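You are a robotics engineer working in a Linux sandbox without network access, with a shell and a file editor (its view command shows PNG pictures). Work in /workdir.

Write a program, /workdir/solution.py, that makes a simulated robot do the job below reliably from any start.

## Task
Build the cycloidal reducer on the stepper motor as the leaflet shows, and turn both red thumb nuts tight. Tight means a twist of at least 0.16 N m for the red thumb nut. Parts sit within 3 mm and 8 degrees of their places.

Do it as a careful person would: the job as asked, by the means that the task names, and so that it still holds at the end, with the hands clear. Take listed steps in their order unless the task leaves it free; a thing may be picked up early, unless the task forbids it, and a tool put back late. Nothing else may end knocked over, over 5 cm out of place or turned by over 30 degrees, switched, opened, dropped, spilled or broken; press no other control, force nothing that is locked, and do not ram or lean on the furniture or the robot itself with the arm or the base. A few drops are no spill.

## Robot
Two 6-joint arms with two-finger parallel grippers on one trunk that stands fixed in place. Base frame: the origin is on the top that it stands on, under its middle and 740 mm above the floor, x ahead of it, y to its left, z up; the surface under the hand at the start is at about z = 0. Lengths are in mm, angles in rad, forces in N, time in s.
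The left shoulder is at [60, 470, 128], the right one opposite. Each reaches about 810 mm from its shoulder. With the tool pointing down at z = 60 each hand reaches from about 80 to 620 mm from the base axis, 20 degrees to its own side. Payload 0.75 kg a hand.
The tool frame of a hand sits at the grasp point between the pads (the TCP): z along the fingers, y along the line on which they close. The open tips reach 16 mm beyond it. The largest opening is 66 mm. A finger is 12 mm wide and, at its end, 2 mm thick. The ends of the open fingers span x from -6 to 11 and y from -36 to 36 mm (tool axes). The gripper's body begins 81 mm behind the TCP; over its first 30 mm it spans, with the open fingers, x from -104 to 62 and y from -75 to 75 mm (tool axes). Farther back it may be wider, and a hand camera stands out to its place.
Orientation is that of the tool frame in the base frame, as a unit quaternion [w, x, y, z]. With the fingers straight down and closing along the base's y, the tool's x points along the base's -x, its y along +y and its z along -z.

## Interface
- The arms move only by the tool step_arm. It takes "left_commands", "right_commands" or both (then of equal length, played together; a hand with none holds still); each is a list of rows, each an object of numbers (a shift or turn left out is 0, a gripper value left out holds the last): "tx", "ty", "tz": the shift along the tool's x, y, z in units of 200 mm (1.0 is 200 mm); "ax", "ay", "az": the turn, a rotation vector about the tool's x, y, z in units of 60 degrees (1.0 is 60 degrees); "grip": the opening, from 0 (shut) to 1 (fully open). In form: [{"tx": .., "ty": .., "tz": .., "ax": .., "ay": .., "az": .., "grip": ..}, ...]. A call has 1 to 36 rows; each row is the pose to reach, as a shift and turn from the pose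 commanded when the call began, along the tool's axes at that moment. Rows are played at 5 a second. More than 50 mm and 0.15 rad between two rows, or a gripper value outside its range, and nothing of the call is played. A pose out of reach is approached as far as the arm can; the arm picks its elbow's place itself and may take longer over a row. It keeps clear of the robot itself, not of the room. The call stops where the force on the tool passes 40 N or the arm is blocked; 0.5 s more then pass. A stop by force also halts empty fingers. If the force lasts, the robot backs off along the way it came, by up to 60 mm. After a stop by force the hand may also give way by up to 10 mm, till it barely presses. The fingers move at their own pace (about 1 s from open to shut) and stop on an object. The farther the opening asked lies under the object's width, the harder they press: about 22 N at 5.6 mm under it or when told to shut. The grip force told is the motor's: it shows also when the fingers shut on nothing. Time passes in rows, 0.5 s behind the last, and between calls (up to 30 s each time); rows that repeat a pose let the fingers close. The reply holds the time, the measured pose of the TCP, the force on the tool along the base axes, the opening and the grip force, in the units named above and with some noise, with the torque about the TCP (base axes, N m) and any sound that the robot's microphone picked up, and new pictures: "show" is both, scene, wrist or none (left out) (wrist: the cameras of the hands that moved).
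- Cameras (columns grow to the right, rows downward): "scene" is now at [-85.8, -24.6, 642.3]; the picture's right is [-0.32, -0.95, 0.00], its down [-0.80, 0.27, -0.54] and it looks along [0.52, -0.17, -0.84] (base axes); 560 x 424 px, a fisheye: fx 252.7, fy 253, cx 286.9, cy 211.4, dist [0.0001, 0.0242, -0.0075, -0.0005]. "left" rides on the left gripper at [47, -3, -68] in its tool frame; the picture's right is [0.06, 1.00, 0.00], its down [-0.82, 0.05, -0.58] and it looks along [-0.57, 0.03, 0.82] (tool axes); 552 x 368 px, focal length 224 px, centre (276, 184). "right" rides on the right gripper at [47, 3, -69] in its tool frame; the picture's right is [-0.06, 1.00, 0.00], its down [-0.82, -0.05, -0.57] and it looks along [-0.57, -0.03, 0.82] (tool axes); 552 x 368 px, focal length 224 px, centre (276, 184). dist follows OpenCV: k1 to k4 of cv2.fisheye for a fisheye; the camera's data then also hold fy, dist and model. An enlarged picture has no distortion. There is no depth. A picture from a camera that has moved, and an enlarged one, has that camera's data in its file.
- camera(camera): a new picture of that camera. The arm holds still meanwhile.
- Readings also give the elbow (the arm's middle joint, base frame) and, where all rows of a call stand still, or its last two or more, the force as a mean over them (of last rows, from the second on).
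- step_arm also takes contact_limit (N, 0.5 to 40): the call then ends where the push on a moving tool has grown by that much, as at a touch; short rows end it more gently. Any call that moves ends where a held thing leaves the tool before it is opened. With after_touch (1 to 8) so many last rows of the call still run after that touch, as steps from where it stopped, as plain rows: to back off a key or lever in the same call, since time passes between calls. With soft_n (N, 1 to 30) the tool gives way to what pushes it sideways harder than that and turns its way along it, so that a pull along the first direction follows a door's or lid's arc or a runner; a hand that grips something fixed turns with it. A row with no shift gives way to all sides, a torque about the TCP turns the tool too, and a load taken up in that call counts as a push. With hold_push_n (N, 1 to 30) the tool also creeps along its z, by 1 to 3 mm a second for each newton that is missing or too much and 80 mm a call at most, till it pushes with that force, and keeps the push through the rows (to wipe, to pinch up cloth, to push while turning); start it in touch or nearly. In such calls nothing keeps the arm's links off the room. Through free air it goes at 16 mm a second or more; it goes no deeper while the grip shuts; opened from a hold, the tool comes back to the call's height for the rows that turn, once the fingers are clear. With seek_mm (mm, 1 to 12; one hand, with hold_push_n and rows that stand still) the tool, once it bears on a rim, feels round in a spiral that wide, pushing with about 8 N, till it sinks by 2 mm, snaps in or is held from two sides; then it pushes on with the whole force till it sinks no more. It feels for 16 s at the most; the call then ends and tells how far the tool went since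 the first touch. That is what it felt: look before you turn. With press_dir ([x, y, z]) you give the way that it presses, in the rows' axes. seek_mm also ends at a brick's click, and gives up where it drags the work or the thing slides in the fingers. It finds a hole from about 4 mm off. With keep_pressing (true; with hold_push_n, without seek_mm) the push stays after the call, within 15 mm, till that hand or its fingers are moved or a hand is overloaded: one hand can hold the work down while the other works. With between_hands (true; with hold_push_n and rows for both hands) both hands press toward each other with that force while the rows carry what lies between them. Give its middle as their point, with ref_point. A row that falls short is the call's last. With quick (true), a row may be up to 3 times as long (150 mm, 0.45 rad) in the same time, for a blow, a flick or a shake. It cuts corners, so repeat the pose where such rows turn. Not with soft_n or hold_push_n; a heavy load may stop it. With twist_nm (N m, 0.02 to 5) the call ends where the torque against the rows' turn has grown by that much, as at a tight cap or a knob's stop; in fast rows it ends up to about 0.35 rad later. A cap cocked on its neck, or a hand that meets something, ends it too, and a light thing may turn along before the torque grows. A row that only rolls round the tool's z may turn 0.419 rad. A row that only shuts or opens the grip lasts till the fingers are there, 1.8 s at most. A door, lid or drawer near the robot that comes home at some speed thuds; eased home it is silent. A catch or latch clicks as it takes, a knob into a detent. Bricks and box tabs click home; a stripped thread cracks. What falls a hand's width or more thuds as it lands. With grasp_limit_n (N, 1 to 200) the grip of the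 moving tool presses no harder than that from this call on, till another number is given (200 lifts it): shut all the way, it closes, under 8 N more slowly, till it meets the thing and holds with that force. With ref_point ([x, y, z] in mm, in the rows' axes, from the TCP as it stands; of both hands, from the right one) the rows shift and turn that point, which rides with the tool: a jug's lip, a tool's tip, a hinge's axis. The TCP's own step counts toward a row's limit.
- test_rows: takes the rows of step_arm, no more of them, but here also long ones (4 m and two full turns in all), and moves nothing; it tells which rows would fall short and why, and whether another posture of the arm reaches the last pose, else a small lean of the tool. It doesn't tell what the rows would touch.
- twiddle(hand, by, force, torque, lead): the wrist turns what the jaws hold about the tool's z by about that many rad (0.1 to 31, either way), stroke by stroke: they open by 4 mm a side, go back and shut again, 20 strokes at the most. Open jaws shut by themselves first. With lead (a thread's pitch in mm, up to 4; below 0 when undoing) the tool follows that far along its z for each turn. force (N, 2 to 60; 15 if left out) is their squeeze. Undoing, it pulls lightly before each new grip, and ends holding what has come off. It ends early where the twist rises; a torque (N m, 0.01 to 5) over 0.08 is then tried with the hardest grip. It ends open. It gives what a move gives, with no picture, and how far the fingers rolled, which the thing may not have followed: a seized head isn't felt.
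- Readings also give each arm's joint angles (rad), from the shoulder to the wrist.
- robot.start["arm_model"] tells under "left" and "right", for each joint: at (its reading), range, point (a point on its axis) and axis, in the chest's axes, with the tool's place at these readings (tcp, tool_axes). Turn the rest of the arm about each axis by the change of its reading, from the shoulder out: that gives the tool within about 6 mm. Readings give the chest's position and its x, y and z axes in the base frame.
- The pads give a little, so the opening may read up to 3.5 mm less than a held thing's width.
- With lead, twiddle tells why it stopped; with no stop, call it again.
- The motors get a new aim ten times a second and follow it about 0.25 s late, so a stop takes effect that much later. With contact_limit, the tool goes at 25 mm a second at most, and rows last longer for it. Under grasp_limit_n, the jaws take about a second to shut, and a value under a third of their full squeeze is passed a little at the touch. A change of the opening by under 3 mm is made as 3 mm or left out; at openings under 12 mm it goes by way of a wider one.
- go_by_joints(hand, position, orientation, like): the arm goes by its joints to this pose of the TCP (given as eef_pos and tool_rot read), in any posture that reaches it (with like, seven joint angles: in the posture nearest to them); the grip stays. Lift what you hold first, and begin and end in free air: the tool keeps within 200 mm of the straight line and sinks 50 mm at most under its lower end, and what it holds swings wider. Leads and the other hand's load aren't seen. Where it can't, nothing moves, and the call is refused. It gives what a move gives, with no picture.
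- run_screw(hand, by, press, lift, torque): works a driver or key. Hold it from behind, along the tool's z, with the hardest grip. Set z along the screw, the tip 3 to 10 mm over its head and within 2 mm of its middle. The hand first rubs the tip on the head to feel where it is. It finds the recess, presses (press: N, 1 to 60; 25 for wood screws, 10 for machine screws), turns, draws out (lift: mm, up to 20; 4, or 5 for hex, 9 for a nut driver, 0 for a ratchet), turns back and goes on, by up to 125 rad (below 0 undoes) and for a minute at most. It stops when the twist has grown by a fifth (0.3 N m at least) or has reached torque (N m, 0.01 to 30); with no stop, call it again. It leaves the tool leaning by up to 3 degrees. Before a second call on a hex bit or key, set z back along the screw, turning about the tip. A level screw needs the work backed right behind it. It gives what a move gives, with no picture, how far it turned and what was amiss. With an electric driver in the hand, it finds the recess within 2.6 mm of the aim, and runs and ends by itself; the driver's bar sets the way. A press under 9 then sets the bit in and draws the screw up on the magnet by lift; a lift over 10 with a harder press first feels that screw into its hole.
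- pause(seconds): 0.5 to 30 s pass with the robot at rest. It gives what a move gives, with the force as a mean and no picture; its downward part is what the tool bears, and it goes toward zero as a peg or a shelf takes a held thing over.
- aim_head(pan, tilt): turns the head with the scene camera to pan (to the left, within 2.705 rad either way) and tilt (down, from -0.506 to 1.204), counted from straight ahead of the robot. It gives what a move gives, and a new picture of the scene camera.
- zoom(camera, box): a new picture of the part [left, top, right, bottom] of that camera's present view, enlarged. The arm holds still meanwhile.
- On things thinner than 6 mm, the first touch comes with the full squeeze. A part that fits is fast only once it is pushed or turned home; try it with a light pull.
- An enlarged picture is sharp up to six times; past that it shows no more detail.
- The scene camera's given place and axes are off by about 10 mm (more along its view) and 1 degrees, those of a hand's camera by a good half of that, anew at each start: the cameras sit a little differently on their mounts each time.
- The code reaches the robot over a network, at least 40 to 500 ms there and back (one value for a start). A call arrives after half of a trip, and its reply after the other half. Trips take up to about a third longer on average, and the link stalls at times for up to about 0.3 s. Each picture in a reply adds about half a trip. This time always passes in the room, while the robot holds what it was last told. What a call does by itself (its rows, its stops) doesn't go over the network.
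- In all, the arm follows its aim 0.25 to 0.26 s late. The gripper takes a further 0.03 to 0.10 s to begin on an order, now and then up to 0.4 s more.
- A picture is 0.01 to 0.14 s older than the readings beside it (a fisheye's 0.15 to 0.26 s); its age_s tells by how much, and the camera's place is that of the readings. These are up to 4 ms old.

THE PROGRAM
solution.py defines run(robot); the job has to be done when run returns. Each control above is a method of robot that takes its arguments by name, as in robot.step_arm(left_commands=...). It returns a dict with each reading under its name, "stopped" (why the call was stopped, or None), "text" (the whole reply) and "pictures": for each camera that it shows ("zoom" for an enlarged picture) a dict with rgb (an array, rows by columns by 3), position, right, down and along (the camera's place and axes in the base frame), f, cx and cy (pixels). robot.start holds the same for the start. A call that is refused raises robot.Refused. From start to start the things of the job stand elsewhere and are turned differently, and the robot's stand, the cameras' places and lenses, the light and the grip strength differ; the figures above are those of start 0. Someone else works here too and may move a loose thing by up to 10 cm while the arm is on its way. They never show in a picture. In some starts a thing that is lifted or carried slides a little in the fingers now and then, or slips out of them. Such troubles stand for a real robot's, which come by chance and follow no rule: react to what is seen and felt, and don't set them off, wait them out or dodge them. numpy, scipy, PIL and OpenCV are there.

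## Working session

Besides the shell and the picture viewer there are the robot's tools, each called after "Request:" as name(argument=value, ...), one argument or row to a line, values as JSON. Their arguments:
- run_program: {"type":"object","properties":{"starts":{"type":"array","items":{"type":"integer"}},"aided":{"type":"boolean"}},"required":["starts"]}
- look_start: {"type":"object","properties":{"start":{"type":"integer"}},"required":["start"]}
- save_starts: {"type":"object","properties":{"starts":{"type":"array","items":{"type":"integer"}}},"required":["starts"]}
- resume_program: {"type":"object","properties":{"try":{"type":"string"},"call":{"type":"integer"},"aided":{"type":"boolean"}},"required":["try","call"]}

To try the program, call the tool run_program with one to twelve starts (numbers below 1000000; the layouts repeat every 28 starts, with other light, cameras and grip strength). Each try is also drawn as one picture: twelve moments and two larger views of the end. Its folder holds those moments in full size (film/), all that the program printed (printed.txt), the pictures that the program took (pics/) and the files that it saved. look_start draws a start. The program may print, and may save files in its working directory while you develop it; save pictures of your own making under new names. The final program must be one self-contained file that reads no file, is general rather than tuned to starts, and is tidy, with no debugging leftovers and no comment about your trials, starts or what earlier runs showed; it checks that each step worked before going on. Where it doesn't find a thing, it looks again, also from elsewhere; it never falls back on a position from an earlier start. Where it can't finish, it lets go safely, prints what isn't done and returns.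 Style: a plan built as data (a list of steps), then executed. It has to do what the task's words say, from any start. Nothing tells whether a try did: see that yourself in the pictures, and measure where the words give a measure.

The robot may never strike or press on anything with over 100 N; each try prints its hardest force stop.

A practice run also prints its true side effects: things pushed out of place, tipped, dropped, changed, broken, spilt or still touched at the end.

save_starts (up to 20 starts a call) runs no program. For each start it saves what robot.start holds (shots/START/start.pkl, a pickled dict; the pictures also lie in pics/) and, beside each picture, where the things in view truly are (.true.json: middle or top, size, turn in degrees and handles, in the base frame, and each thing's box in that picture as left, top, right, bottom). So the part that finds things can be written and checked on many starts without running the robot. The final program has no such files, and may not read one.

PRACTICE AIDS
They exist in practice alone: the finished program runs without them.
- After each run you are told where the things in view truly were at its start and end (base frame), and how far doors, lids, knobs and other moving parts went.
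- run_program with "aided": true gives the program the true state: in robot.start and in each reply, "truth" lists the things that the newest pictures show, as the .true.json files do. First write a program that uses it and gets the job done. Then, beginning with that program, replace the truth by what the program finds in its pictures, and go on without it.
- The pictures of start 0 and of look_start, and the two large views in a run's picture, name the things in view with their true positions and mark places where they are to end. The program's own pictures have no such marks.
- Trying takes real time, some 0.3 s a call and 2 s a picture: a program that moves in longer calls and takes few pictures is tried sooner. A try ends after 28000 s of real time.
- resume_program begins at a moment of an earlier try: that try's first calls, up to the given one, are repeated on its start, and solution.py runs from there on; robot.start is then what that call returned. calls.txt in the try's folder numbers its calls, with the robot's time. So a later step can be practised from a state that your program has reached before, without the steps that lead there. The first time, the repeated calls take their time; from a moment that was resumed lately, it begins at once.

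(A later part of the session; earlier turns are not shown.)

View /workdir/pics/m.png

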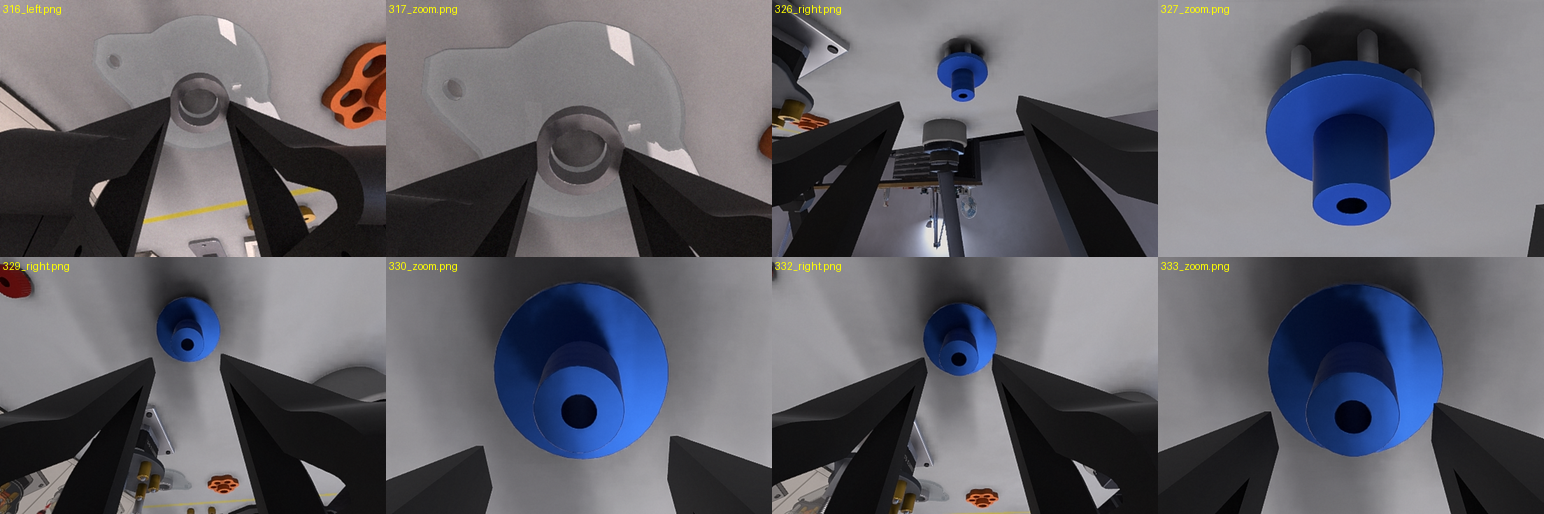

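```bash
cd /workdir && ls && cmp solution.py dev/final_v2.py && echo same && wc -l solution.py src/*
```

```text
build.py
dev
mont.py
pics
runs
shots
showtruth.py
solution.py
src
start0
same
  1757 solution.py
   112 src/a_geom.py
   175 src/b_shapes.py
   207 src/c_vision.py
   226 src/d_arm.py
   177 src/e_bench.py
   475 src/f_hand.py
   382 src/g_job.py
    33 src/h_plan.py
  3544 total
```

```bash
cd /workdir && cat src/g_job.py
```

```text
# ---------------------------------------------------------------- the job

MOST_ACTIONS, MOST_TROUBLES = 70, 7         # in all; in a row
TILTS = (0, 0.15, 0.3, 0.45, 1.57, 1.72, 1.87)      # left at the first four a part rights itself; at the others it lies
SHARED_PLACE = (180, 0)                     # on the table, where both hands reach


class Job:
    """Carries out the steps of the plan with both hands."""

    def __init__(self, robot):
        self.robot, self.bench = robot, Bench()
        self.hands = [Hand(robot, side, self.bench) for side in ("left", "right")]
        self.head_error, self.troubles = None, 0

    def take_turn(self, hand):
        """Clears the way for one hand."""
        for other in self.hands:
            if other is not hand:
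                other.park()

    def tile(self, view, centre, half):
        """An enlarged picture from the head of a square of the table; view is the head's present picture."""
        box = view.box(centre + grid((-half, half), (-half, half), [0]))
        tile = View(self.robot.zoom(camera="scene", box=box)["pictures"]["zoom"])
        tile.pose = view.pose @ inv(view.given) @ tile.given
        return tile

    def find_motor(self, view):
        """Finds the motor from the head, and corrects the head camera's pose by it; tells whether it was there."""
        doubt = dict(far=(12, 12, 35), turns=span(0.2, 0.1), spread=(10, 10, 10, 0.02, 0.02, 0.1))
        centre = np.array([300, 0, PLATE_HEIGHT])
        places = centre + grid(span(130, 3), span(180, 3), [0])
        guess = self.tile(view, centre, 250).hunt(MOTOR, centre, places, **doubt)[1]
        tile = self.tile(view, guess[:3, 3] * (1, 1, 0), 130)
        fit = tile.search(MOTOR, inv(tile.pose) @ pose(guess[:3, 3]), **doubt)
        note('scene motor %.2f' % fit.share)
        if fit.share > 0.6:
            seen = tile.pose @ fit.T
            self.bench.motor = pose((*seen[:2, 3], PLATE_HEIGHT), (0, 0, heading(seen)))
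            self.head_error = self.bench.motor @ inv(seen)
            view.pose = self.head_error @ view.given
        return fit.share > 0.6

    def lost(self, step):
        return self.bench.sheet is None

    def get_bearings(self, step):
        """Takes the hands out of the head's sight, finds the motor and the leaflet, and lists the parts."""
        for hand in self.hands:
            hand.jump(hand.posture(hand.rest)[0])
        for pan, tilt in ((0.0, 1.05), (0.2, 0.95), (-0.2, 1.15)):
            view = View(self.robot.aim_head(pan=pan, tilt=tilt)["pictures"]["scene"])
            if self.find_motor(view) and self.bench.find_sheet(self.tile(view, (480, 0, 0), 330)):
                return self.survey(view, LOOSE)
        raise Trouble("the motor or the leaflet is not in sight")

    def survey(self, view, stage):
        """Lists the parts off the motor anew from the head; those in a new place get this stage.

        Known parts that the head does not see are kept while some are missing.
        """
        bench = self.bench
        tiles = [self.tile(view, (260, y, 0), 230) for y in (170, -190)]
        bench.find_border(tiles[0])
        known = [part for part in bench.parts if part.stage <= LOOSE]
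        bench.forget(*known)
        for tile in tiles:
            bench.notice(tile, 900)
        if COVERS in bench.missing():
            share, T = max(map(bench.find_cover, tiles), key=lambda found: found[0])
            if share > 0.6:
                bench.parts.append(Part(COVERS, standing(T)))
        for part in bench.parts:
            unmoved = any(old.stage == LOOSE and part.near(old.kind, old.pose[:3, 3]) for old in known)
            if part.stage == LOOSE and not unmoved:
                part.stage = stage
        for old in known:
            if old.kind in bench.missing() and not bench.knows(old.kind, old.pose[:3, 3]):
                bench.parts.append(old)
        note('parts', None, ' '.join('%s%s(%d,%d)' % (p.kind.name[:3], '?' * (not p.stage), *p.pose[:2, 3]) for p in bench.parts if p.stage <= LOOSE))

    def overlook(self, place):
        """Brings the nearer hand over this place, and returns it."""
        hand = self.hands[int(place[1] < 0)]
        self.take_turn(hand)
        hand.overlook(np.array(place))
        return hand

    def muster(self, kind):
        """Looks with the hands at the doubtful parts of this kind, and then everywhere till none is missing."""
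        doubtful, (x, y) = self.bench.having(kind, DOUBTFUL), self.bench.motor[:2, 3]
        self.bench.forget(*doubtful)
        for place in ([part.pose[:2, 3] for part in doubtful] * 3 + [(x, y), (x + 90, y + 30), (x + 90, y - 30), (x, y)]
                      + [(px, side * py) for px, py in ((200, 60), (400, 220), (200, 250)) for side in (1, -1)]):
            with suppress(Trouble):
                if kind in self.bench.missing():
                    self.overlook(place).seek(kind)

    def untaught(self, step):
        return [hand for hand in self.hands if not hand.taught]

    def teach(self, step):
        """Lets one hand learn its errors from its fingertips and from four sights of the motor."""
        hand, motor = self.untaught(step)[0], self.bench.motor[:3, 3] * (1, 1, 0)
        self.take_turn(hand)
        hand.forget()
        outward = unit(motor - hand.shoulder * (1, 1, 0))
        doubts, fingers_seen = [8.0, 10.0, 14.0, 35.0], hand.sight_fingers()
        for turn, height, back in ((0, 215, 0), (1.4, 185, 30), (-1.4, 185, 30), (0, 160, 0),
                                   (0.7, 200, 15), (-0.7, 200, 15), (2.1, 185, 30), (-2.1, 185, 30)):
            hand.travel(downward(motor - back * outward + height * UP, azimuth(outward) + turn))
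            fingers_seen = fingers_seen or hand.sight_fingers()
            view = hand.look()
            with suppress(Trouble):
                hand.sight_motor(view, doubts[-1])
                doubts.pop()
                self.bench.notice(view, 200)
            if not doubts:
                break
        hand.taught = fingers_seen and not doubts
        if not hand.taught:
            raise Trouble("the %s hand cannot tell where it is" % hand.side)

    def grips(self, hand, part, lean=0.0):
        """The yaws at which the hand can take a part, with their merits; repeated trouble shuffles those."""
        kind, body = part.kind, hand_points(part.kind.width + PICK_SLACK)
        for yaw in np.unique(wrap(kind.square(part.pose, np.arange(24) * TURN / 24)).round(4)):
            T = clasp(kind, part.pose, yaw, lean)
            if not (hand.reaches(T) and hand.reaches(raised(T, 45)) and off_table(T)):
                continue
            room, beside = self.bench.room(carry(T, body), part), carry(inv(part.pose) @ T, body)
            if room > 2 and clearance(beside[beside[:, 2] > 0], kind.bulk) > 0:
                sight = np.linspace(carry(part.pose, (0, 0, kind.height)), carry(raised(T, 20), hand.mount()[:3, 3]), 8)
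                headroom = self.bench.room(carry(T, body[body[:, 2] < -80]), part)
                merit = (min(room, 12) + min(self.bench.room(sight, part), 10) / 2 + min(headroom, 50) / 10
                         - 25 * abs(lean) - abs(hand.posture(T)[0][5]))
                yield merit + CHANCE.normal(0, 2 * max(self.troubles - 1, 0)), yaw

    def stance(self, hand, part, grasp, goal, period):
        """The best of the poses like goal in which the hand can leave the part, with its merit."""
        kind, best = part.kind, (None, None)
        body = hand_points(kind.width + RELEASE_SLACK)
        for turn in np.arange(0, TURN - 0.01, period or TURN / 24):
            T = goal @ spin(turn) @ inv(grasp)
            farther = pose(6 * unit((T[:3, 3] - hand.shoulder) * (1, 1, 0)))
            if not (hand.reaches(farther @ raised(T, 50)) and hand.reaches(T)):
                continue
            room = self.bench.room(carry(T, body[body[:, 2] < TIP_REACH - 2]), part)
            if goal[2, 3] < PLATE_HEIGHT / 2:
                room = min(room, self.bench.room(carry(goal @ spin(turn), kind.points), part) - 10)
            aside = np.linalg.norm((carry(T, hand.mount()[:3, 3]) - self.bench.motor[:3, 3])[:2])
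            merit = min(room, 6) - aside / 15 - max(0, abs(hand.posture(T)[0][5]) - 2.2) * 8
            if kind is NUTS:
                merit -= 3 * max(hand.posture(T)[0][5] + 1, 0)
            if room > 1.5 and (best[0] is None or merit > best[0]):
                best = (merit, goal @ spin(turn))
        return best

    def deliveries(self, parts, goals):
        """The ways to bring one of these parts straight to the motor: merit, hand, part, yaw and goal.

        What only one hand can reach has more merit.
        """
        def alone(hand, T):
            return not any(other.reaches(raised(clasp(kind, T, 0), 45)) for other in self.hands if other is not hand)

        kind = parts[0].kind
        for hand in self.hands:
            ends = None
            for part in parts:
                for merit, yaw in self.grips(hand, part):
                    if kind.period or ends is None:
                        grasp = inv(clasp(kind, part.pose, yaw)) @ part.pose
                        ends = [(self.stance(hand, part, grasp, goal, kind.period)[0], goal) for goal in goals]
                        ends = [(worth + 8 * alone(hand, goal), goal) for worth, goal in ends if worth is not None]
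                    for worth, goal in ends:
                        yield merit + worth + 12 * alone(hand, part.pose), hand, part, yaw, goal

    def free_spots(self, part):
        """Places on the table with room for the part, the roomy ones between the arms first."""
        places = grid(np.arange(120, 400, 12), span(276, 12), [0])
        rooms = np.array([self.bench.room(place[None], part) for place in places]) - part.kind.radius
        merits = (np.minimum(rooms, 40) - abs(places[:, 1]) / 10 - places[:, 0] / 30
                  - np.maximum(190 - np.hypot(*places[:, :2].T), 0) / 3)
        return [pose(places[index]) for index in np.argsort(-merits) if rooms[index] > 12]

    def berths(self, hand, part, grasp, spots, tilt):
        """The poses in which the hand can leave a part on these spots, tipped by tilt so that the hand leans less.

        A part that lies is laid across the table, where a leaning hand has most room to take it again.
        """
        tip = part.kind.resting(pose(turn=tilt * unit(np.cross(UP, grasp[2, :3]))))
        tip = spin(TURN / 4 - azimuth(tip[:, 2])) @ tip
        for spot in spots if off_table(tip @ inv(grasp)) else ():
            T = self.stance(hand, part, grasp @ inv(tip), spot, np.pi * (tilt > 1))[1]
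            if T is not None:
                yield T @ tip

    def put_aside(self, hand, wishes=()):
        """Leaves the held part as upright as can be, on the first of these spots that suits or on any free one.

        If it sits too awkwardly for that, it is left as it hangs, with the fingertips just off the table.
        """
        part, spots = hand.part, [*wishes, *self.free_spots(hand.part)]
        poses = list(islice((T for tilt in TILTS for T in self.berths(hand, part, hand.grasp, spots, tilt)), 5))
        hanging = downward((TIP_REACH + 4) * UP, heading(hand.here()) + np.pi) @ hand.grasp
        hanging = max(hanging, part.kind.resting(hanging), key=lambda T: T[2, 3])
        poses += [spot @ hanging for spot in spots[:60:6] if hand.reaches(spot @ hanging @ inv(hand.grasp))]
        hand.set_down(poses)

    def shift(self, part, suits, tilt=0.0):
        """Moves a part to a free spot that suits; tells whether there was a way."""
        spots = self.free_spots(part)
        grips = [(merit, hand, yaw, lean) for hand in self.hands for lean in span(0.75, 0.15)
                 for merit, yaw in sorted(self.grips(hand, part, lean))[-2:]]
        for _, hand, yaw, lean in sorted(grips, key=lambda grip: -grip[0]):
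            start = part.pose
            for T in self.berths(hand, part, inv(clasp(part.kind, start, yaw, lean)) @ start, spots, tilt):
                part.pose = T
                found, part.pose = suits(part), start
                if found:
                    note('relay', hand, part.kind.name, part.pose[:2, 3], yaw, lean, T[:2, 3], tilt)
                    self.take_turn(hand)
                    hand.pick(part, yaw, lean)
                    self.put_aside(hand, [pose(T[:3, 3] * (1, 1, 0))])
                    return True
        return False

    def relay(self, parts, goals):
        """Moves one of these parts to where a hand can bring it straight to the motor, or else makes room there."""
        def remoteness(part):
            return np.linalg.norm(part.pose[:2, 3] - SHARED_PLACE)

        others = [part for part in sorted(self.bench.parts, key=remoteness)
                  if part.stage == LOOSE and part not in parts and remoteness(part) < 160]
        if not (any(self.shift(part, lambda moved: any(self.deliveries([moved], goals))) for part in parts)
                or any(self.shift(part, lambda moved: remoteness(moved) > 180) for part in others)):
            raise Trouble("no %s can be reached" % parts[0].kind.name)

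    def retrieve(self, part, goals):
        """Accepts a fallen part that sits at one of the goals; any other is put on the table, more nearly upright."""
        def can_rise(moved):
            return slant(moved.pose) < 1 or any(clasp(moved.kind, moved.pose, yaw, lean)[:, 2] @ moved.pose[:, 2] < 0
                                                for hand in self.hands for lean in (-0.6, 0.6)
                                                for _, yaw in self.grips(hand, moved, lean))

        period = part.kind.period or 1e-3
        for goal in goals:
            off = inv(goal) @ part.pose
            if np.hypot(*off[:2, 3]) < 5 and off[2, 3] < 6 and slant(off) < 0.25:
                goal = inv(self.bench.motor) @ goal @ spin(period * round(heading(off) / period))
                with suppress(Trouble):
                    return self.accept(self.overlook(part.pose[:2, 3]), part, goal)
        if not any(self.shift(part, can_rise, tilt) for tilt in TILTS):
            raise Trouble("the fallen %s cannot be picked up" % part.kind.name)

    def accept(self, hand, part, goal):
        """Counts a part as fitted once the hand has seen it at pose goal on the motor."""
        lies = hand.confirm(part, goal, 2.2)
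        note('radial', hand, '%.2f' % (np.hypot(*lies[:2, 3]) - np.hypot(*goal[:2, 3])))
        part.off = pose((*carry(lies, (0, 0, part.kind.height))[:2], goal[2, 3]), (0, 0, heading(lies))) @ inv(goal)
        part.pose, part.stage = self.bench.motor @ goal, FITTED

    def vacant(self, step):
        """The poses of this step on the motor at which it is not done yet."""
        if self.bench.motor is None:
            return step.places
        taken = [part.pose[:2, 3] for part in self.bench.parts if part.stage >= step.stage and part.kind is step.kind]
        goals = [self.bench.motor @ place for place in step.places]
        return [goal for goal in goals if all(np.linalg.norm(goal[:2, 3] - place) > 10 for place in taken)]

    def fit(self, step):
        """Brings one part of this step to its place."""
        motor, kind, goals = self.bench.motor, step.kind, self.vacant(step)
        self.muster(kind)
        fallen, parts = self.bench.having(kind, DOUBTFUL), self.bench.having(kind, LOOSE)
        if fallen:
            return self.retrieve(fallen[0], goals)
        if not parts:
            raise Trouble("no %s is to be seen" % kind.name)
        choice = max(self.deliveries(parts, goals), key=lambda option: option[0], default=None)
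        if choice is None:
            return self.relay(parts, goals)
        _, hand, part, yaw, goal = choice
        note('choice', hand, kind.name, part.pose[:2, 3], yaw)
        self.take_turn(hand)
        hand.pick(part, yaw, 0.0)
        goal = self.stance(hand, part, hand.grasp, goal, kind.period)[1]
        if goal is None:
            raise Trouble("the %s sits badly in the %s hand" % (kind.name, hand.side))
        goal = inv(motor) @ goal
        offs = {other.kind: other.off for other in self.bench.parts if other.stage > LOOSE}
        gates = [offs.get(guide, np.eye(4)) @ raised(goal, height - goal[2, 3]) for height, guide in step.gates]
        seen = hand.seat(goal, gates, step.outward)
        if kind is NUTS:
            part.stage = FITTED
            hand.stroke((seen @ goal)[:3, 3], 0)
        hand.release()
        part.pose, part.stage = motor @ goal, DOUBTFUL
        self.accept(hand, part, goal)

    def tighten(self, step):
        """Turns one of the nuts on the studs down to its place, and tight."""
        motor, options = self.bench.motor, []
        for hand in self.hands:
            for goal in self.vacant(step):
                nut = min(self.bench.parts, key=lambda part: np.linalg.norm(part.pose[:3, 3] - goal[:3, 3]))
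                T = self.stance(hand, nut, NUT_GRASP, raised(goal, 7), 0)[1]
                if T is not None:
                    options.append((np.linalg.norm(T[:3, 3] - hand.shoulder), hand, nut, inv(motor) @ goal, T))
        if not options:
            raise Trouble("no hand reaches the nut")
        _, hand, nut, goal, T = min(options, key=lambda option: option[0])
        note('choice', hand, 'turn')
        self.take_turn(hand)
        hand.opening = NUTS.width + RELEASE_SLACK
        for height, far in ((28, 6.0), (12, 5.0)):
            hand.travel(raised(T, height) @ inv(NUT_GRASP))
            seen, lies = hand.inspect(nut, raised(goal, 3.5), far)
        if lies is None or np.linalg.norm(lies[:2, 3] - goal[:2, 3]) > 2:
            nut.stage = DOUBTFUL
            raise Trouble("the nut is not on its stud")
        hand.part = nut
        twist = hand.run_down(carry(seen, (*goal[:2, 3], lies[2, 3])), (seen @ goal)[2, 3])
        note('tight', hand, twist)
        hand.release()
        nut.pose = motor @ goal
        hand.confirm(nut, goal, 1.0)
        if twist < TIGHT:
            raise Trouble("the nut took only %.2f N m" % twist)
        nut.stage = TIGHTENED
        print("The %s hand has tightened a nut with %.2f N m." % (hand.side, twist))

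    def let_go(self):
        """Empties and parks both hands."""
        for hand in sorted(self.hands, key=lambda hand: hand.here()[2, 3]):
            hand.regain_step()
            if hand.part and hand.part.stage > LOOSE:
                hand.part = None
            elif not hand.holds():
                self.bench.forget(hand.part)
                hand.part = None
            if not hand.part and hand.opening == 0:
                hand.grip(hand.gap + RELEASE_SLACK)
            if hand.here()[2, 3] < 150:
                hand.glide(raised(hand.here(), min(150 - hand.here()[2, 3], 45)), learn=False)
            if hand.part:
                self.put_aside(hand)
            hand.park()

    def recover(self):
        """Clears the hands away and looks where the parts are now."""
        if self.bench.sheet is not None:
            self.let_go()
            view = View(self.robot.camera(camera="scene")["pictures"]["scene"])
            view.pose = self.head_error @ view.given
            self.survey(view, DOUBTFUL)
            note('world')

    def carry_out(self, plan):
        """Works on the first step that is not done, till all are or there is too much trouble; returns those left."""
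        for _ in range(MOST_ACTIONS):
            step = next((step for step in plan if step.left(self, step)), None)
            if step is None or self.troubles == MOST_TROUBLES:
                break
            try:
                if self.troubles:
                    self.recover()
                note('CHECKPOINT', self)
                step.action(self, step)
                self.troubles = 0
            except Exception as trouble:
                note('TROUBLE', None, trouble)
                print("Trouble while trying to %s: %s." % (step.text, trouble))
                self.troubles += 1
        for _ in range(3 if self.bench.sheet is not None else 0):
            with suppress(Exception):
                self.let_go()
        return [step for step in plan if step.left(self, step)]
```

```bash
cd /workdir && cat src/e_bench.py && cat src/d_arm.py
```

```text
# ---------------------------------------------------------------- the bench

class Kind:
    """One sort of part.

    hues: its colour; width and hold: how wide it is where the fingers take it, and how high over its
    foot their tips are then; period: the turn that maps it onto itself (0 if it is round);
    tumble: how far it is looked for tipped over; bulk: upright cylinders (x, y, radius, top z) that enclose it.
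    """

    def __init__(self, name, shape, count, hues, width, hold, period, tumble, bulk):
        self.name, self.shape, self.count, self.hues = name, shape, count, hues
        self.width, self.hold, self.period, self.tumble, self.bulk = width, hold, period, tumble, np.array(bulk, float)
        self.radius, self.height = self.bulk[0, 2], self.bulk[:, 3].max()
        self.middle = np.array([0, 0, self.height / 2])
        self.points = np.vstack([np.c_[ring(r, int(r) + 4) + (x, y), np.zeros(int(r) + 4)] for x, y, r, _ in bulk])

    def square(self, T, yaw):
        """The yaw nearest to this one at which the fingers close across the axis, on two of the hub's eight flats."""
        if np.sin(slant(T)) > 0.25:
            return yaw + wrap(azimuth(T[:, 2]) - yaw, np.pi)
        if not self.period:
            return yaw
        step = TURN / np.lcm(8, round(TURN / self.period))
        return yaw + wrap(heading(T) + step / 2 - yaw, step)

    def envelope(self, T, margin):
        """Points round the part at pose T, this far from it."""
        rim = ring(self.radius + margin, 12)
        return carry(T, np.vstack([np.c_[rim, np.full(len(rim), z)] for z in (-margin / 2, self.height + margin / 2)]))

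    def resting(self, T):
        """Pose T, raised or lowered till the part touches the height zero."""
        return raised(T, -carry(T, self.shape.corners)[:, 2].min())

    def attitudes(self):
        """The ways in which a fallen part may rest with its middle over the origin."""
        return [self.resting(pose(turn=(*axis, 0)) @ spin(turn) @ pose(-self.middle))
                for tilt in np.arange(0, self.tumble + 0.01, TURN / 24)
                for axis in ring(tilt, 1 + int(47 * np.sin(tilt)))
                for turn in np.arange(0, self.period + 0.01, 0.27)]


ROLLERS = Kind("roller", ROLLER, 7, (30, 48), 13, 6.0, 0, 1.65, [(0, 0, 6.5, 16)])
DISCS = Kind("lobed disc", DISC, 1, (10, 29), 26, 12.5, TURN / 6, 0.8, [(0, 0, 34, 10), (0, 0, 13, 20)])
FLANGES = Kind("output flange", FLANGE, 1, (205, 235), 24, 33.0, TURN / 6, 2.3, [(0, 0, 27, 22), (0, 0, 12, 47)])
COVERS = Kind("cover", COVER, 1, None, 38, 7.0, TURN / 2, 0.7,
              [(0, 0, 47, 4), (0, 0, 19, 16), (0, 50, 17, 4), (0, -50, 17, 4)])
NUTS = Kind("red thumb nut", NUT, 2, (-15, 9), 22, 4.5, 0, np.pi, [(0, 0, 11, 13)])
KINDS = (ROLLERS, DISCS, FLANGES, COVERS, NUTS)

MOTOR_BULK = np.array([(0, 0, 49, 0), (0, 50, 18, 0), (0, -50, 18, 0)]
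                      + [(x, y, 29, 8 - PLATE_HEIGHT) for x, y in grid((-35, 0, 35), (-35, 0, 35))]
                      + [(x, y, radius, top) for x, y, _, top, radius, _ in MOTOR.rods])
SHOULDER = np.array([60, 470])
ROBOT_BULK = np.array([(0, 0, 55, 700)]
                      + [(*SHOULDER * (1, side), *size) for size in ((105, 40), (65, 170)) for side in (1, -1)])
LINE_HUES = (48, 64)
DOUBTFUL, LOOSE, FITTED, TIGHTENED = range(4)       # a loose part stands upright on the table; a doubtful one may not


class Part:
    """A part, its pose, and the stage that it has reached."""

    def __init__(self, kind, T, stage=LOOSE):
        self.kind, self.pose, self.stage = kind, T, stage
        self.off = np.eye(4)        # how a fitted part lies off its place, in the motor's frame

    def middle(self):
        return carry(self.pose, self.kind.middle)

    def near(self, kind, place):
        return self.kind is kind and np.linalg.norm(self.pose[:2, 3] - place[:2]) < kind.radius + 14


def stand(T, bulk):
    """Upright cylinders given in frame T, in the world."""
    tops = carry(T, bulk[:, [0, 1, 3]])
    return np.c_[tops[:, :2], bulk[:, 2], tops[:, 2] + bulk[:, 2] * np.sin(slant(T))]


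def clearance(points, posts):
    """The least distance from the points to these upright cylinders."""
    beside = np.hypot(points[:, None, 0] - posts[:, 0], points[:, None, 1] - posts[:, 1]) - posts[:, 2]
    return np.maximum(beside, points[:, None, 2] - posts[:, 3]).min()


class Bench:
    """What is known about the table: the motor, the leaflet, the line that bounds this kit, and the parts."""

    def __init__(self):
        self.motor, self.sheet, self.parts = None, None, []
        self.border = np.array([0, SHOULDER[1]])        # slope and offset; till a line is seen, the left arm's base

    def having(self, kind, *stages):
        return [part for part in self.parts if part.kind is kind and part.stage in stages]

    def forget(self, *parts):
        self.parts = [part for part in self.parts if part not in parts]

    def missing(self):
        return [kind for kind in KINDS if sum(part.kind is kind for part in self.parts) < kind.count]

    def beyond_line(self, points):
        """How far the points lie on the other kit's side of the yellow line."""
        return points[..., 1] - np.polyval(self.border, points[..., 0])

    def on_sheet(self, eye, points, margin=12):
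        """Which of the points lie behind or on the leaflet, seen from the eye."""
        eye, points = carry(inv(self.sheet), eye), carry(inv(self.sheet), points)
        hit = eye + (points - eye) * eye[0] / (eye[0] - points[..., :1])
        return (points[..., 0] > 0) & (abs(hit[..., 1]) < SHEET_HALF + margin) & (hit[..., 2] < SHEET_TOP + margin)

    def room(self, points, ignore=None):
        """The least distance from the points to anything that stands on the table."""
        posts = np.vstack([ROBOT_BULK, stand(self.motor, MOTOR_BULK)]
                          + [stand(part.pose, part.kind.bulk) for part in self.parts if part is not ignore])
        before, across, up = carry(inv(self.sheet), points).T
        leaflet = np.max([-before, abs(across) - SHEET_HALF, up - SHEET_TOP], 0)
        other_kit = np.maximum(35 - self.beyond_line(points), np.minimum(-before - 70, points[:, 2] - 45))
        return min(clearance(points, posts), leaflet.min(), other_kit.min())

    def find_sheet(self, view):
        """Finds the leaflet, which stands behind the motor; tells whether it was there."""
        shifts = grid(np.arange(-150, 150, 3), span(240, 3), [0])
        best = (-1, None)
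        for yaw in span(0.2, 0.025):
            guess = pose((self.motor[0, 3] + 230, 0, 0), (0, 0, yaw)) @ pose(turn=(0, SHEET_LEAN, 0))
            scores = view.scan(SHEET, inv(view.pose) @ guess, shifts @ view.pose[:3, :3], blur=2.0, most=120)
            best = max(best, (scores.max(), pose(shifts[scores.argmax()]) @ guess), key=lambda entry: entry[0])
        self.sheet = best[1] if best[0] > 0.35 else None
        return self.sheet is not None

    def find_border(self, view):
        """Finds the yellow line between this kit and the next one."""
        points = view.ground(max(view.patches(LINE_HUES, 0.3), key=len, default=np.zeros((0, 2))))
        if len(points) > 100 and np.ptp(points[:, 0]) > 150:
            self.border = np.polyfit(points[:, 0], points[:, 1], 1)

    def patches(self, view, kind):
        """The patches of this kind's colour in the picture, but for those of fitted parts."""
        fitted = [kind.envelope(part.pose, 4) for part in self.having(kind, FITTED, TIGHTENED)]
        return view.patches(kind.hues, bodies=fitted) if kind.hues else []

    def spot(self, view, kind):
        """Where on the table the picture shows the colour of unknown parts of this kind, clearest first."""
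        eye, found = view.pose[:3, 3], []
        for pixels in self.patches(view, kind):
            middle = view.ground(pixels.mean(0), kind.height / 2)
            depth = carry(inv(view.pose), middle)[2]
            share = len(pixels) * (depth / view.f) ** 2 / (np.pi * kind.radius ** 2)
            if (0.2 < share < 7 and depth < 900 and self.beyond_line(middle) < 10
                    and not self.on_sheet(eye, middle) and view.shows(pixels, 1).all()):
                found.append((share, middle * (1, 1, 0)))
        found.sort(key=lambda entry: -entry[0])
        return [place for _, place in found[:kind.count] if not self.knows(kind, place)]

    def knows(self, kind, place):
        return any(part.near(kind, place) for part in self.having(kind, DOUBTFUL, LOOSE))

    def notice(self, view, within):
        """Adds the coloured parts that the picture shows and that are not known yet."""
        for kind in KINDS:
            for place in self.spot(view, kind):
                if not self.knows(kind, place) and np.linalg.norm((place - view.pose[:3, 3])[:2]) < within:
                    self.parts.append(Part(kind, pose(place)))

    def find_cover(self, view):
        """The best fit of the clear cover anywhere on the table in this picture, with its pose."""
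        eye, centre = view.pose[:3, 3], view.ground(view.size / 2)
        places = centre + grid(span(330, 3), span(330, 3), [0])
        places = places[view.shows(view.project(carry(inv(view.pose), places)), 10) & ~self.on_sheet(eye, places)
                        & (self.beyond_line(places) < 0) & (np.linalg.norm(places - self.motor[:3, 3], axis=1) > 100)]
        return view.hunt(COVER, centre, places, far=(5, 5, 1), turns=np.arange(16) * np.pi / 16,
                         spread=(5, 5, 3, 0.01, 0.01, 0.2))

# ---------------------------------------------------------------- arms

JOINTS = [0, 1, 3, 4, 5, 6]
JOINT_AXES = np.eye(3)[[2, 1, 1, 2, 1, 2]]
STICKY = np.array([True, True, True, False, False, True])       # joints that rest while their command does
FULL_GAP = 66.0
LEAST_BEND = 0.25       # of the elbow
ROOM_BEHIND = 45.0      # how far the upper arm may swing out sideways behind its shoulder


class Linkage:
    """The geometry of one arm, and what its pictures have told about its errors.

    The errors are the shoulder's shift (3), the joints' offsets (6), their sag (3), and the
    camera's shift (3) and turn (3) on its mount.
    """

    def __init__(self, start, side):
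        model = start["arm_model"][side]
        shoulder, elbow, wrist = np.array(model["point"])[[1, 3, 5]]
        self.shoulder = shoulder + start["chest position"]
        self.limits = np.array(model["range"])[JOINTS] + (0.08, -0.08)
        bones = np.diff([shoulder, elbow, wrist, model["tcp"]], axis=0)
        self.upper, self.fore, self.hand = np.linalg.norm(bones, axis=1)
        self.signs = np.where(JOINT_AXES[:, 2], np.sign(model["axis"][0][2]), 1)
        q = np.array(model["at"])[JOINTS] * self.signs
        upper = rot(-q[1] * JOINT_AXES[1]) @ rot(-q[0] * UP) @ (elbow - shoulder)
        self.crank = np.arctan2(upper[0], upper[2])
        self.links = np.array([0 * UP, upper * (1, 0, 1), self.fore * UP, 0 * UP, self.hand * UP, 0 * UP])
        self.given_mount = inv(self.nominal(q)) @ View(start["pictures"][side]).pose
        self.forget()

    def forget(self):
        self.errors = np.zeros(18)
        self.doubt = np.diag(np.square([12, 12, 2] + [0.035] * 6 + [0.008] * 3 + [8] * 3 + [0.012] * 3))

    def nominal(self, q):
        """The tool's pose as the robot reckons it."""
        place, axes = self.shoulder, np.eye(3)
        for angle, axis, link in zip(q, JOINT_AXES, self.links):
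            axes = axes @ rot(angle * axis)
            place = place + axes @ link
        return pose(place, axes)

    def loads(self, q):
        """In proportion to the weight that the shoulder, the elbow and the wrist bear."""
        upper, fore, hand = np.sin([q[1] + self.crank, q[1] + q[2], q[1] + q[2] + q[4]])
        return np.array([upper + 0.6 * fore + 0.2 * hand, fore + 0.35 * hand, hand])

    def deflection(self, q, errors):
        deflection = errors[3:9].copy()
        deflection[[1, 2, 4]] += errors[9:12] * self.loads(q)
        return deflection

    def tool(self, q, errors=None):
        """Where the tool truly is at these joint readings."""
        errors = self.errors if errors is None else errors
        return pose(errors[:3]) @ self.nominal(q + self.deflection(q, errors))

    def mount(self, errors=None):
        """The camera's pose in the tool's frame."""
        errors = self.errors if errors is None else errors
        return pose(errors[12:15]) @ self.given_mount @ pose(turn=errors[15:18])

    def posture(self, T):
        """The joint readings for tool pose T, and how far the reach keeps the tool from it."""
        wrist = T[:3, 3] - self.hand * T[:3, 2] - self.shoulder - self.errors[:3]
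        bearing, radius, height = np.arctan2(wrist[1], wrist[0]), np.hypot(*wrist[:2]), wrist[2]
        back = self.crank - np.arcsin(min(0.6, ROOM_BEHIND / self.upper / (abs(np.sin(bearing)) + 1e-6)))
        rise = height - self.upper * np.cos(back)
        nearest = self.upper * np.sin(back) + np.sqrt(max(self.fore ** 2 - rise ** 2, 0))
        longest = abs(self.upper + self.fore * np.exp(1j * LEAST_BEND))
        reached = np.clip(radius, nearest, np.sqrt(max(longest ** 2 - height ** 2, 0)))
        bend = np.arccos(np.clip((reached ** 2 + height ** 2 - self.upper ** 2 - self.fore ** 2)
                                 / (2 * self.upper * self.fore), -1, 1))
        lean = np.arctan2(reached, height) - np.angle(self.upper + self.fore * np.exp(1j * bend))
        rest = (rot(bearing * UP) @ rot((lean + bend) * JOINT_AXES[1])).T @ T[:3, :3]
        q = np.array([bearing, lean - self.crank, bend + self.crank, np.arctan2(rest[1, 2], rest[0, 2]),
                      np.arccos(np.clip(rest[2, 2], -1, 1)), np.arctan2(rest[2, 1], -rest[2, 0])])
        q -= self.deflection(q - self.deflection(q, self.errors), self.errors)
        within = np.clip(q, *self.limits.T)
        return within, abs(radius - reached) + self.hand * abs(within - q).max()

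    def learn(self, miss, noise):
        """A Kalman step that shrinks miss(errors).  It is not taken if the miss is absurd; tells whether it was."""
        errors = self.errors
        for _ in range(2):
            now = miss(errors)
            jacobian = np.array([miss(errors + 1e-4 * nudge) - now for nudge in np.eye(18)]).T / 1e-4
            surprise = now + jacobian @ (self.errors - errors)
            weight = np.linalg.inv(jacobian @ self.doubt @ jacobian.T + noise)
            gain = self.doubt @ jacobian.T @ weight
            errors = self.errors - gain @ surprise
        if surprise @ weight @ surprise > 60:
            return False
        self.errors, self.doubt = errors, self.doubt - gain @ jacobian @ self.doubt
        return True


class Arm(Linkage):
    """One arm, steered joint by joint.

    A joint stays put until its command leads it far enough to overcome friction and gravity.  These
    leads, one for each sense, are added to the commands and refined by every free move.
    """

    def __init__(self, robot, side):
        super().__init__(robot.start, side)
        self.robot, self.side = robot, side
        self.read(robot.start)
        self.aim, self.in_step = self.q.copy(), False
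        self.opening = FULL_GAP
        self.leads = np.array([[-4.5, -28, -16, -1, -1, -5], [4.5, -6, -1, 1, 1, 5]]) * 1e-3

    def read(self, reply):
        self.q = np.array(reply[self.side + "_joint angles"])[JOINTS] * self.signs
        self.gap = reply[self.side + "_finger_gap"]
        self.twist = -np.dot(reply[self.side + "_wrist_torque"], self.nominal(self.q)[:3, 2])
        return reply

    def here(self):
        return self.tool(self.q)

    def eye(self):
        return self.here() @ self.mount()

    def ask(self, control, **arguments):
        try:
            return getattr(self.robot, control)(**arguments)
        except self.robot.Refused as refusal:
            raise Trouble("the %s arm refused to move: %s" % (self.side, refusal))

    def jump(self, q):
        """Goes to q in one go through free air; after that the commanded pose is known exactly."""
        T = self.nominal(q)
        x, y, z, w = Rotation.from_matrix(T[:3, :3]).as_quat().tolist()
        self.read(self.ask("go_by_joints", hand=self.side, position=T[:3, 3].tolist(), orientation=[w, x, y, z],
                           like=np.insert(q * self.signs, 2, 0).tolist()))
        self.aim, self.in_step = q.copy(), True

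    def play(self, aims):
        """Commands these joint angles, one set a row."""
        rows, start = [], inv(self.nominal(self.aim))
        for aim in aims:
            step = start @ self.nominal(aim)
            values = [*step[:3, 3] / 200, *rotvec(step) / (np.pi / 3), self.opening / FULL_GAP]
            rows.append(dict(zip(("tx", "ty", "tz", "ax", "ay", "az", "grip"), map(float, values))))
        reply = self.read(self.ask("step_arm", **{self.side + "_commands": rows}))
        self.aim, self.in_step = np.array(aims[-1]), self.in_step and not reply["stopped"]

    def regain_step(self):
        """After a stop the commanded pose is only roughly known; this sets it to where the arm is."""
        if not self.in_step:
            self.jump(self.q + self.lead(self.q, np.zeros(6)))

    def grip(self, opening):
        self.opening = float(np.clip(opening, 0, FULL_GAP))
        self.play([self.aim] * 2)

    def rows_between(self, a, b, shift, turn):
        """How many rows of at most this shift and turn lead from posture a to posture b."""
        probes = [self.nominal(q) for q in np.linspace(a, b, 5)]
        steps = [vector(inv(before) @ after) for before, after in zip(probes, probes[1:])]
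        return 4 * max(max(np.linalg.norm(step[:3]) / shift, np.linalg.norm(step[3:]) / turn) for step in steps)

    def follow(self, corners, pace=30.0, learn=True):
        """Drives the joints straight from corner to corner, by at most pace mm a row."""
        path = [self.q]
        for corner in corners:
            path += list(np.linspace(path[-1], corner, int(self.rows_between(path[-1], corner, pace, 0.125)) + 2)[1:])
        path = np.array(path)
        aim, senses, rows = self.aim, np.zeros(6), []
        for before, q in zip(path, path[1:]):
            senses = np.where(abs(q - before) > 1e-4, np.sign(q - before), senses) * (np.ptp(path, axis=0) > 0.0011)
            last, aim = aim, np.where((senses == 0) & STICKY, aim, q + self.lead(q, senses))
            count = int(self.rows_between(last, aim, 46.0, 0.14)) + 1
            rows += [(between, q) for between in np.linspace(last, aim, count + 1)[1:]]
        rows += rows[-1:] * (2 if len(rows) > 4 else 1)
        for first in range(0, len(rows), 24):
            aims, expected = zip(*rows[first:first + 24])
            self.play(aims)
            behind = self.nominal(expected[-1]) - self.nominal(self.q)
            if not self.in_step or np.linalg.norm(behind[:2, 3]) > 15:
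                self.in_step = False
                raise Trouble("the %s arm was stopped on its way" % self.side)
        if learn:
            short = np.clip(path[-1] - self.q, -0.012, 0.012)
            stuck = abs(self.q - path[0]) < 0.0025
            for row, sense in enumerate((-1, 1)):
                self.leads[row] += short * np.where(STICKY, (senses == sense) * np.where(stuck, 0.7, 0.35), 0.15)

    def lead(self, q, senses):
        """How far the commands have to lead the joints; lifting the shoulder takes more at long reach."""
        leads = self.leads.copy()
        leads[0, 1] *= 0.14 + 0.86 * self.loads(q)[0]
        return leads.mean(0) + senses * (leads[1] - leads[0]) / 2

    def glide(self, T, learn=True):
        """Moves the tool along a straight line to pose T."""
        start = self.here()
        step = inv(start) @ T
        parts = np.linspace(0, 1, int(np.linalg.norm(step[:3, 3]) / 12) + 2)[1:]
        self.follow([self.posture(start @ pose(step[:3, 3] * part, rotvec(step) * part))[0] for part in parts],
                    12.0, learn)

    def steer(self, point, targets, rolls, depth=0.0, learn=False):
        """Leads a point of the tool's frame through targets of one height, as exactly as the arm can.

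        The wrist aims it and takes these rolls, and the shoulder alone lowers it; the stickier joints stay
        as they are.  The shoulder goes on by depth, so that the point sinks in or else presses lightly.
        """
        q, used, corners = self.q.copy(), [1, 3, 4], []
        for target, roll in zip(targets, rolls):
            q[5] = roll
            for _ in range(2):
                now = carry(self.tool(q), point)
                nudged = [carry(self.tool(q + 1e-4 * nudge), point) for nudge in np.eye(6)[used]]
                jacobian = (np.array(nudged) - now).T / 1e-4
                q[used] += np.linalg.solve(jacobian, target - now)
            corners.append(q.copy())
        corners = np.array(corners[:1] + corners)
        drop = (self.q[1] - q[1]) * jacobian[2, 0] + depth
        corners[:, 1] = self.q[1]
        corners[1:, 1] -= drop / jacobian[2, 0] * (abs(drop) > 1)
        self.follow(corners, pace=6.0, learn=learn)
```

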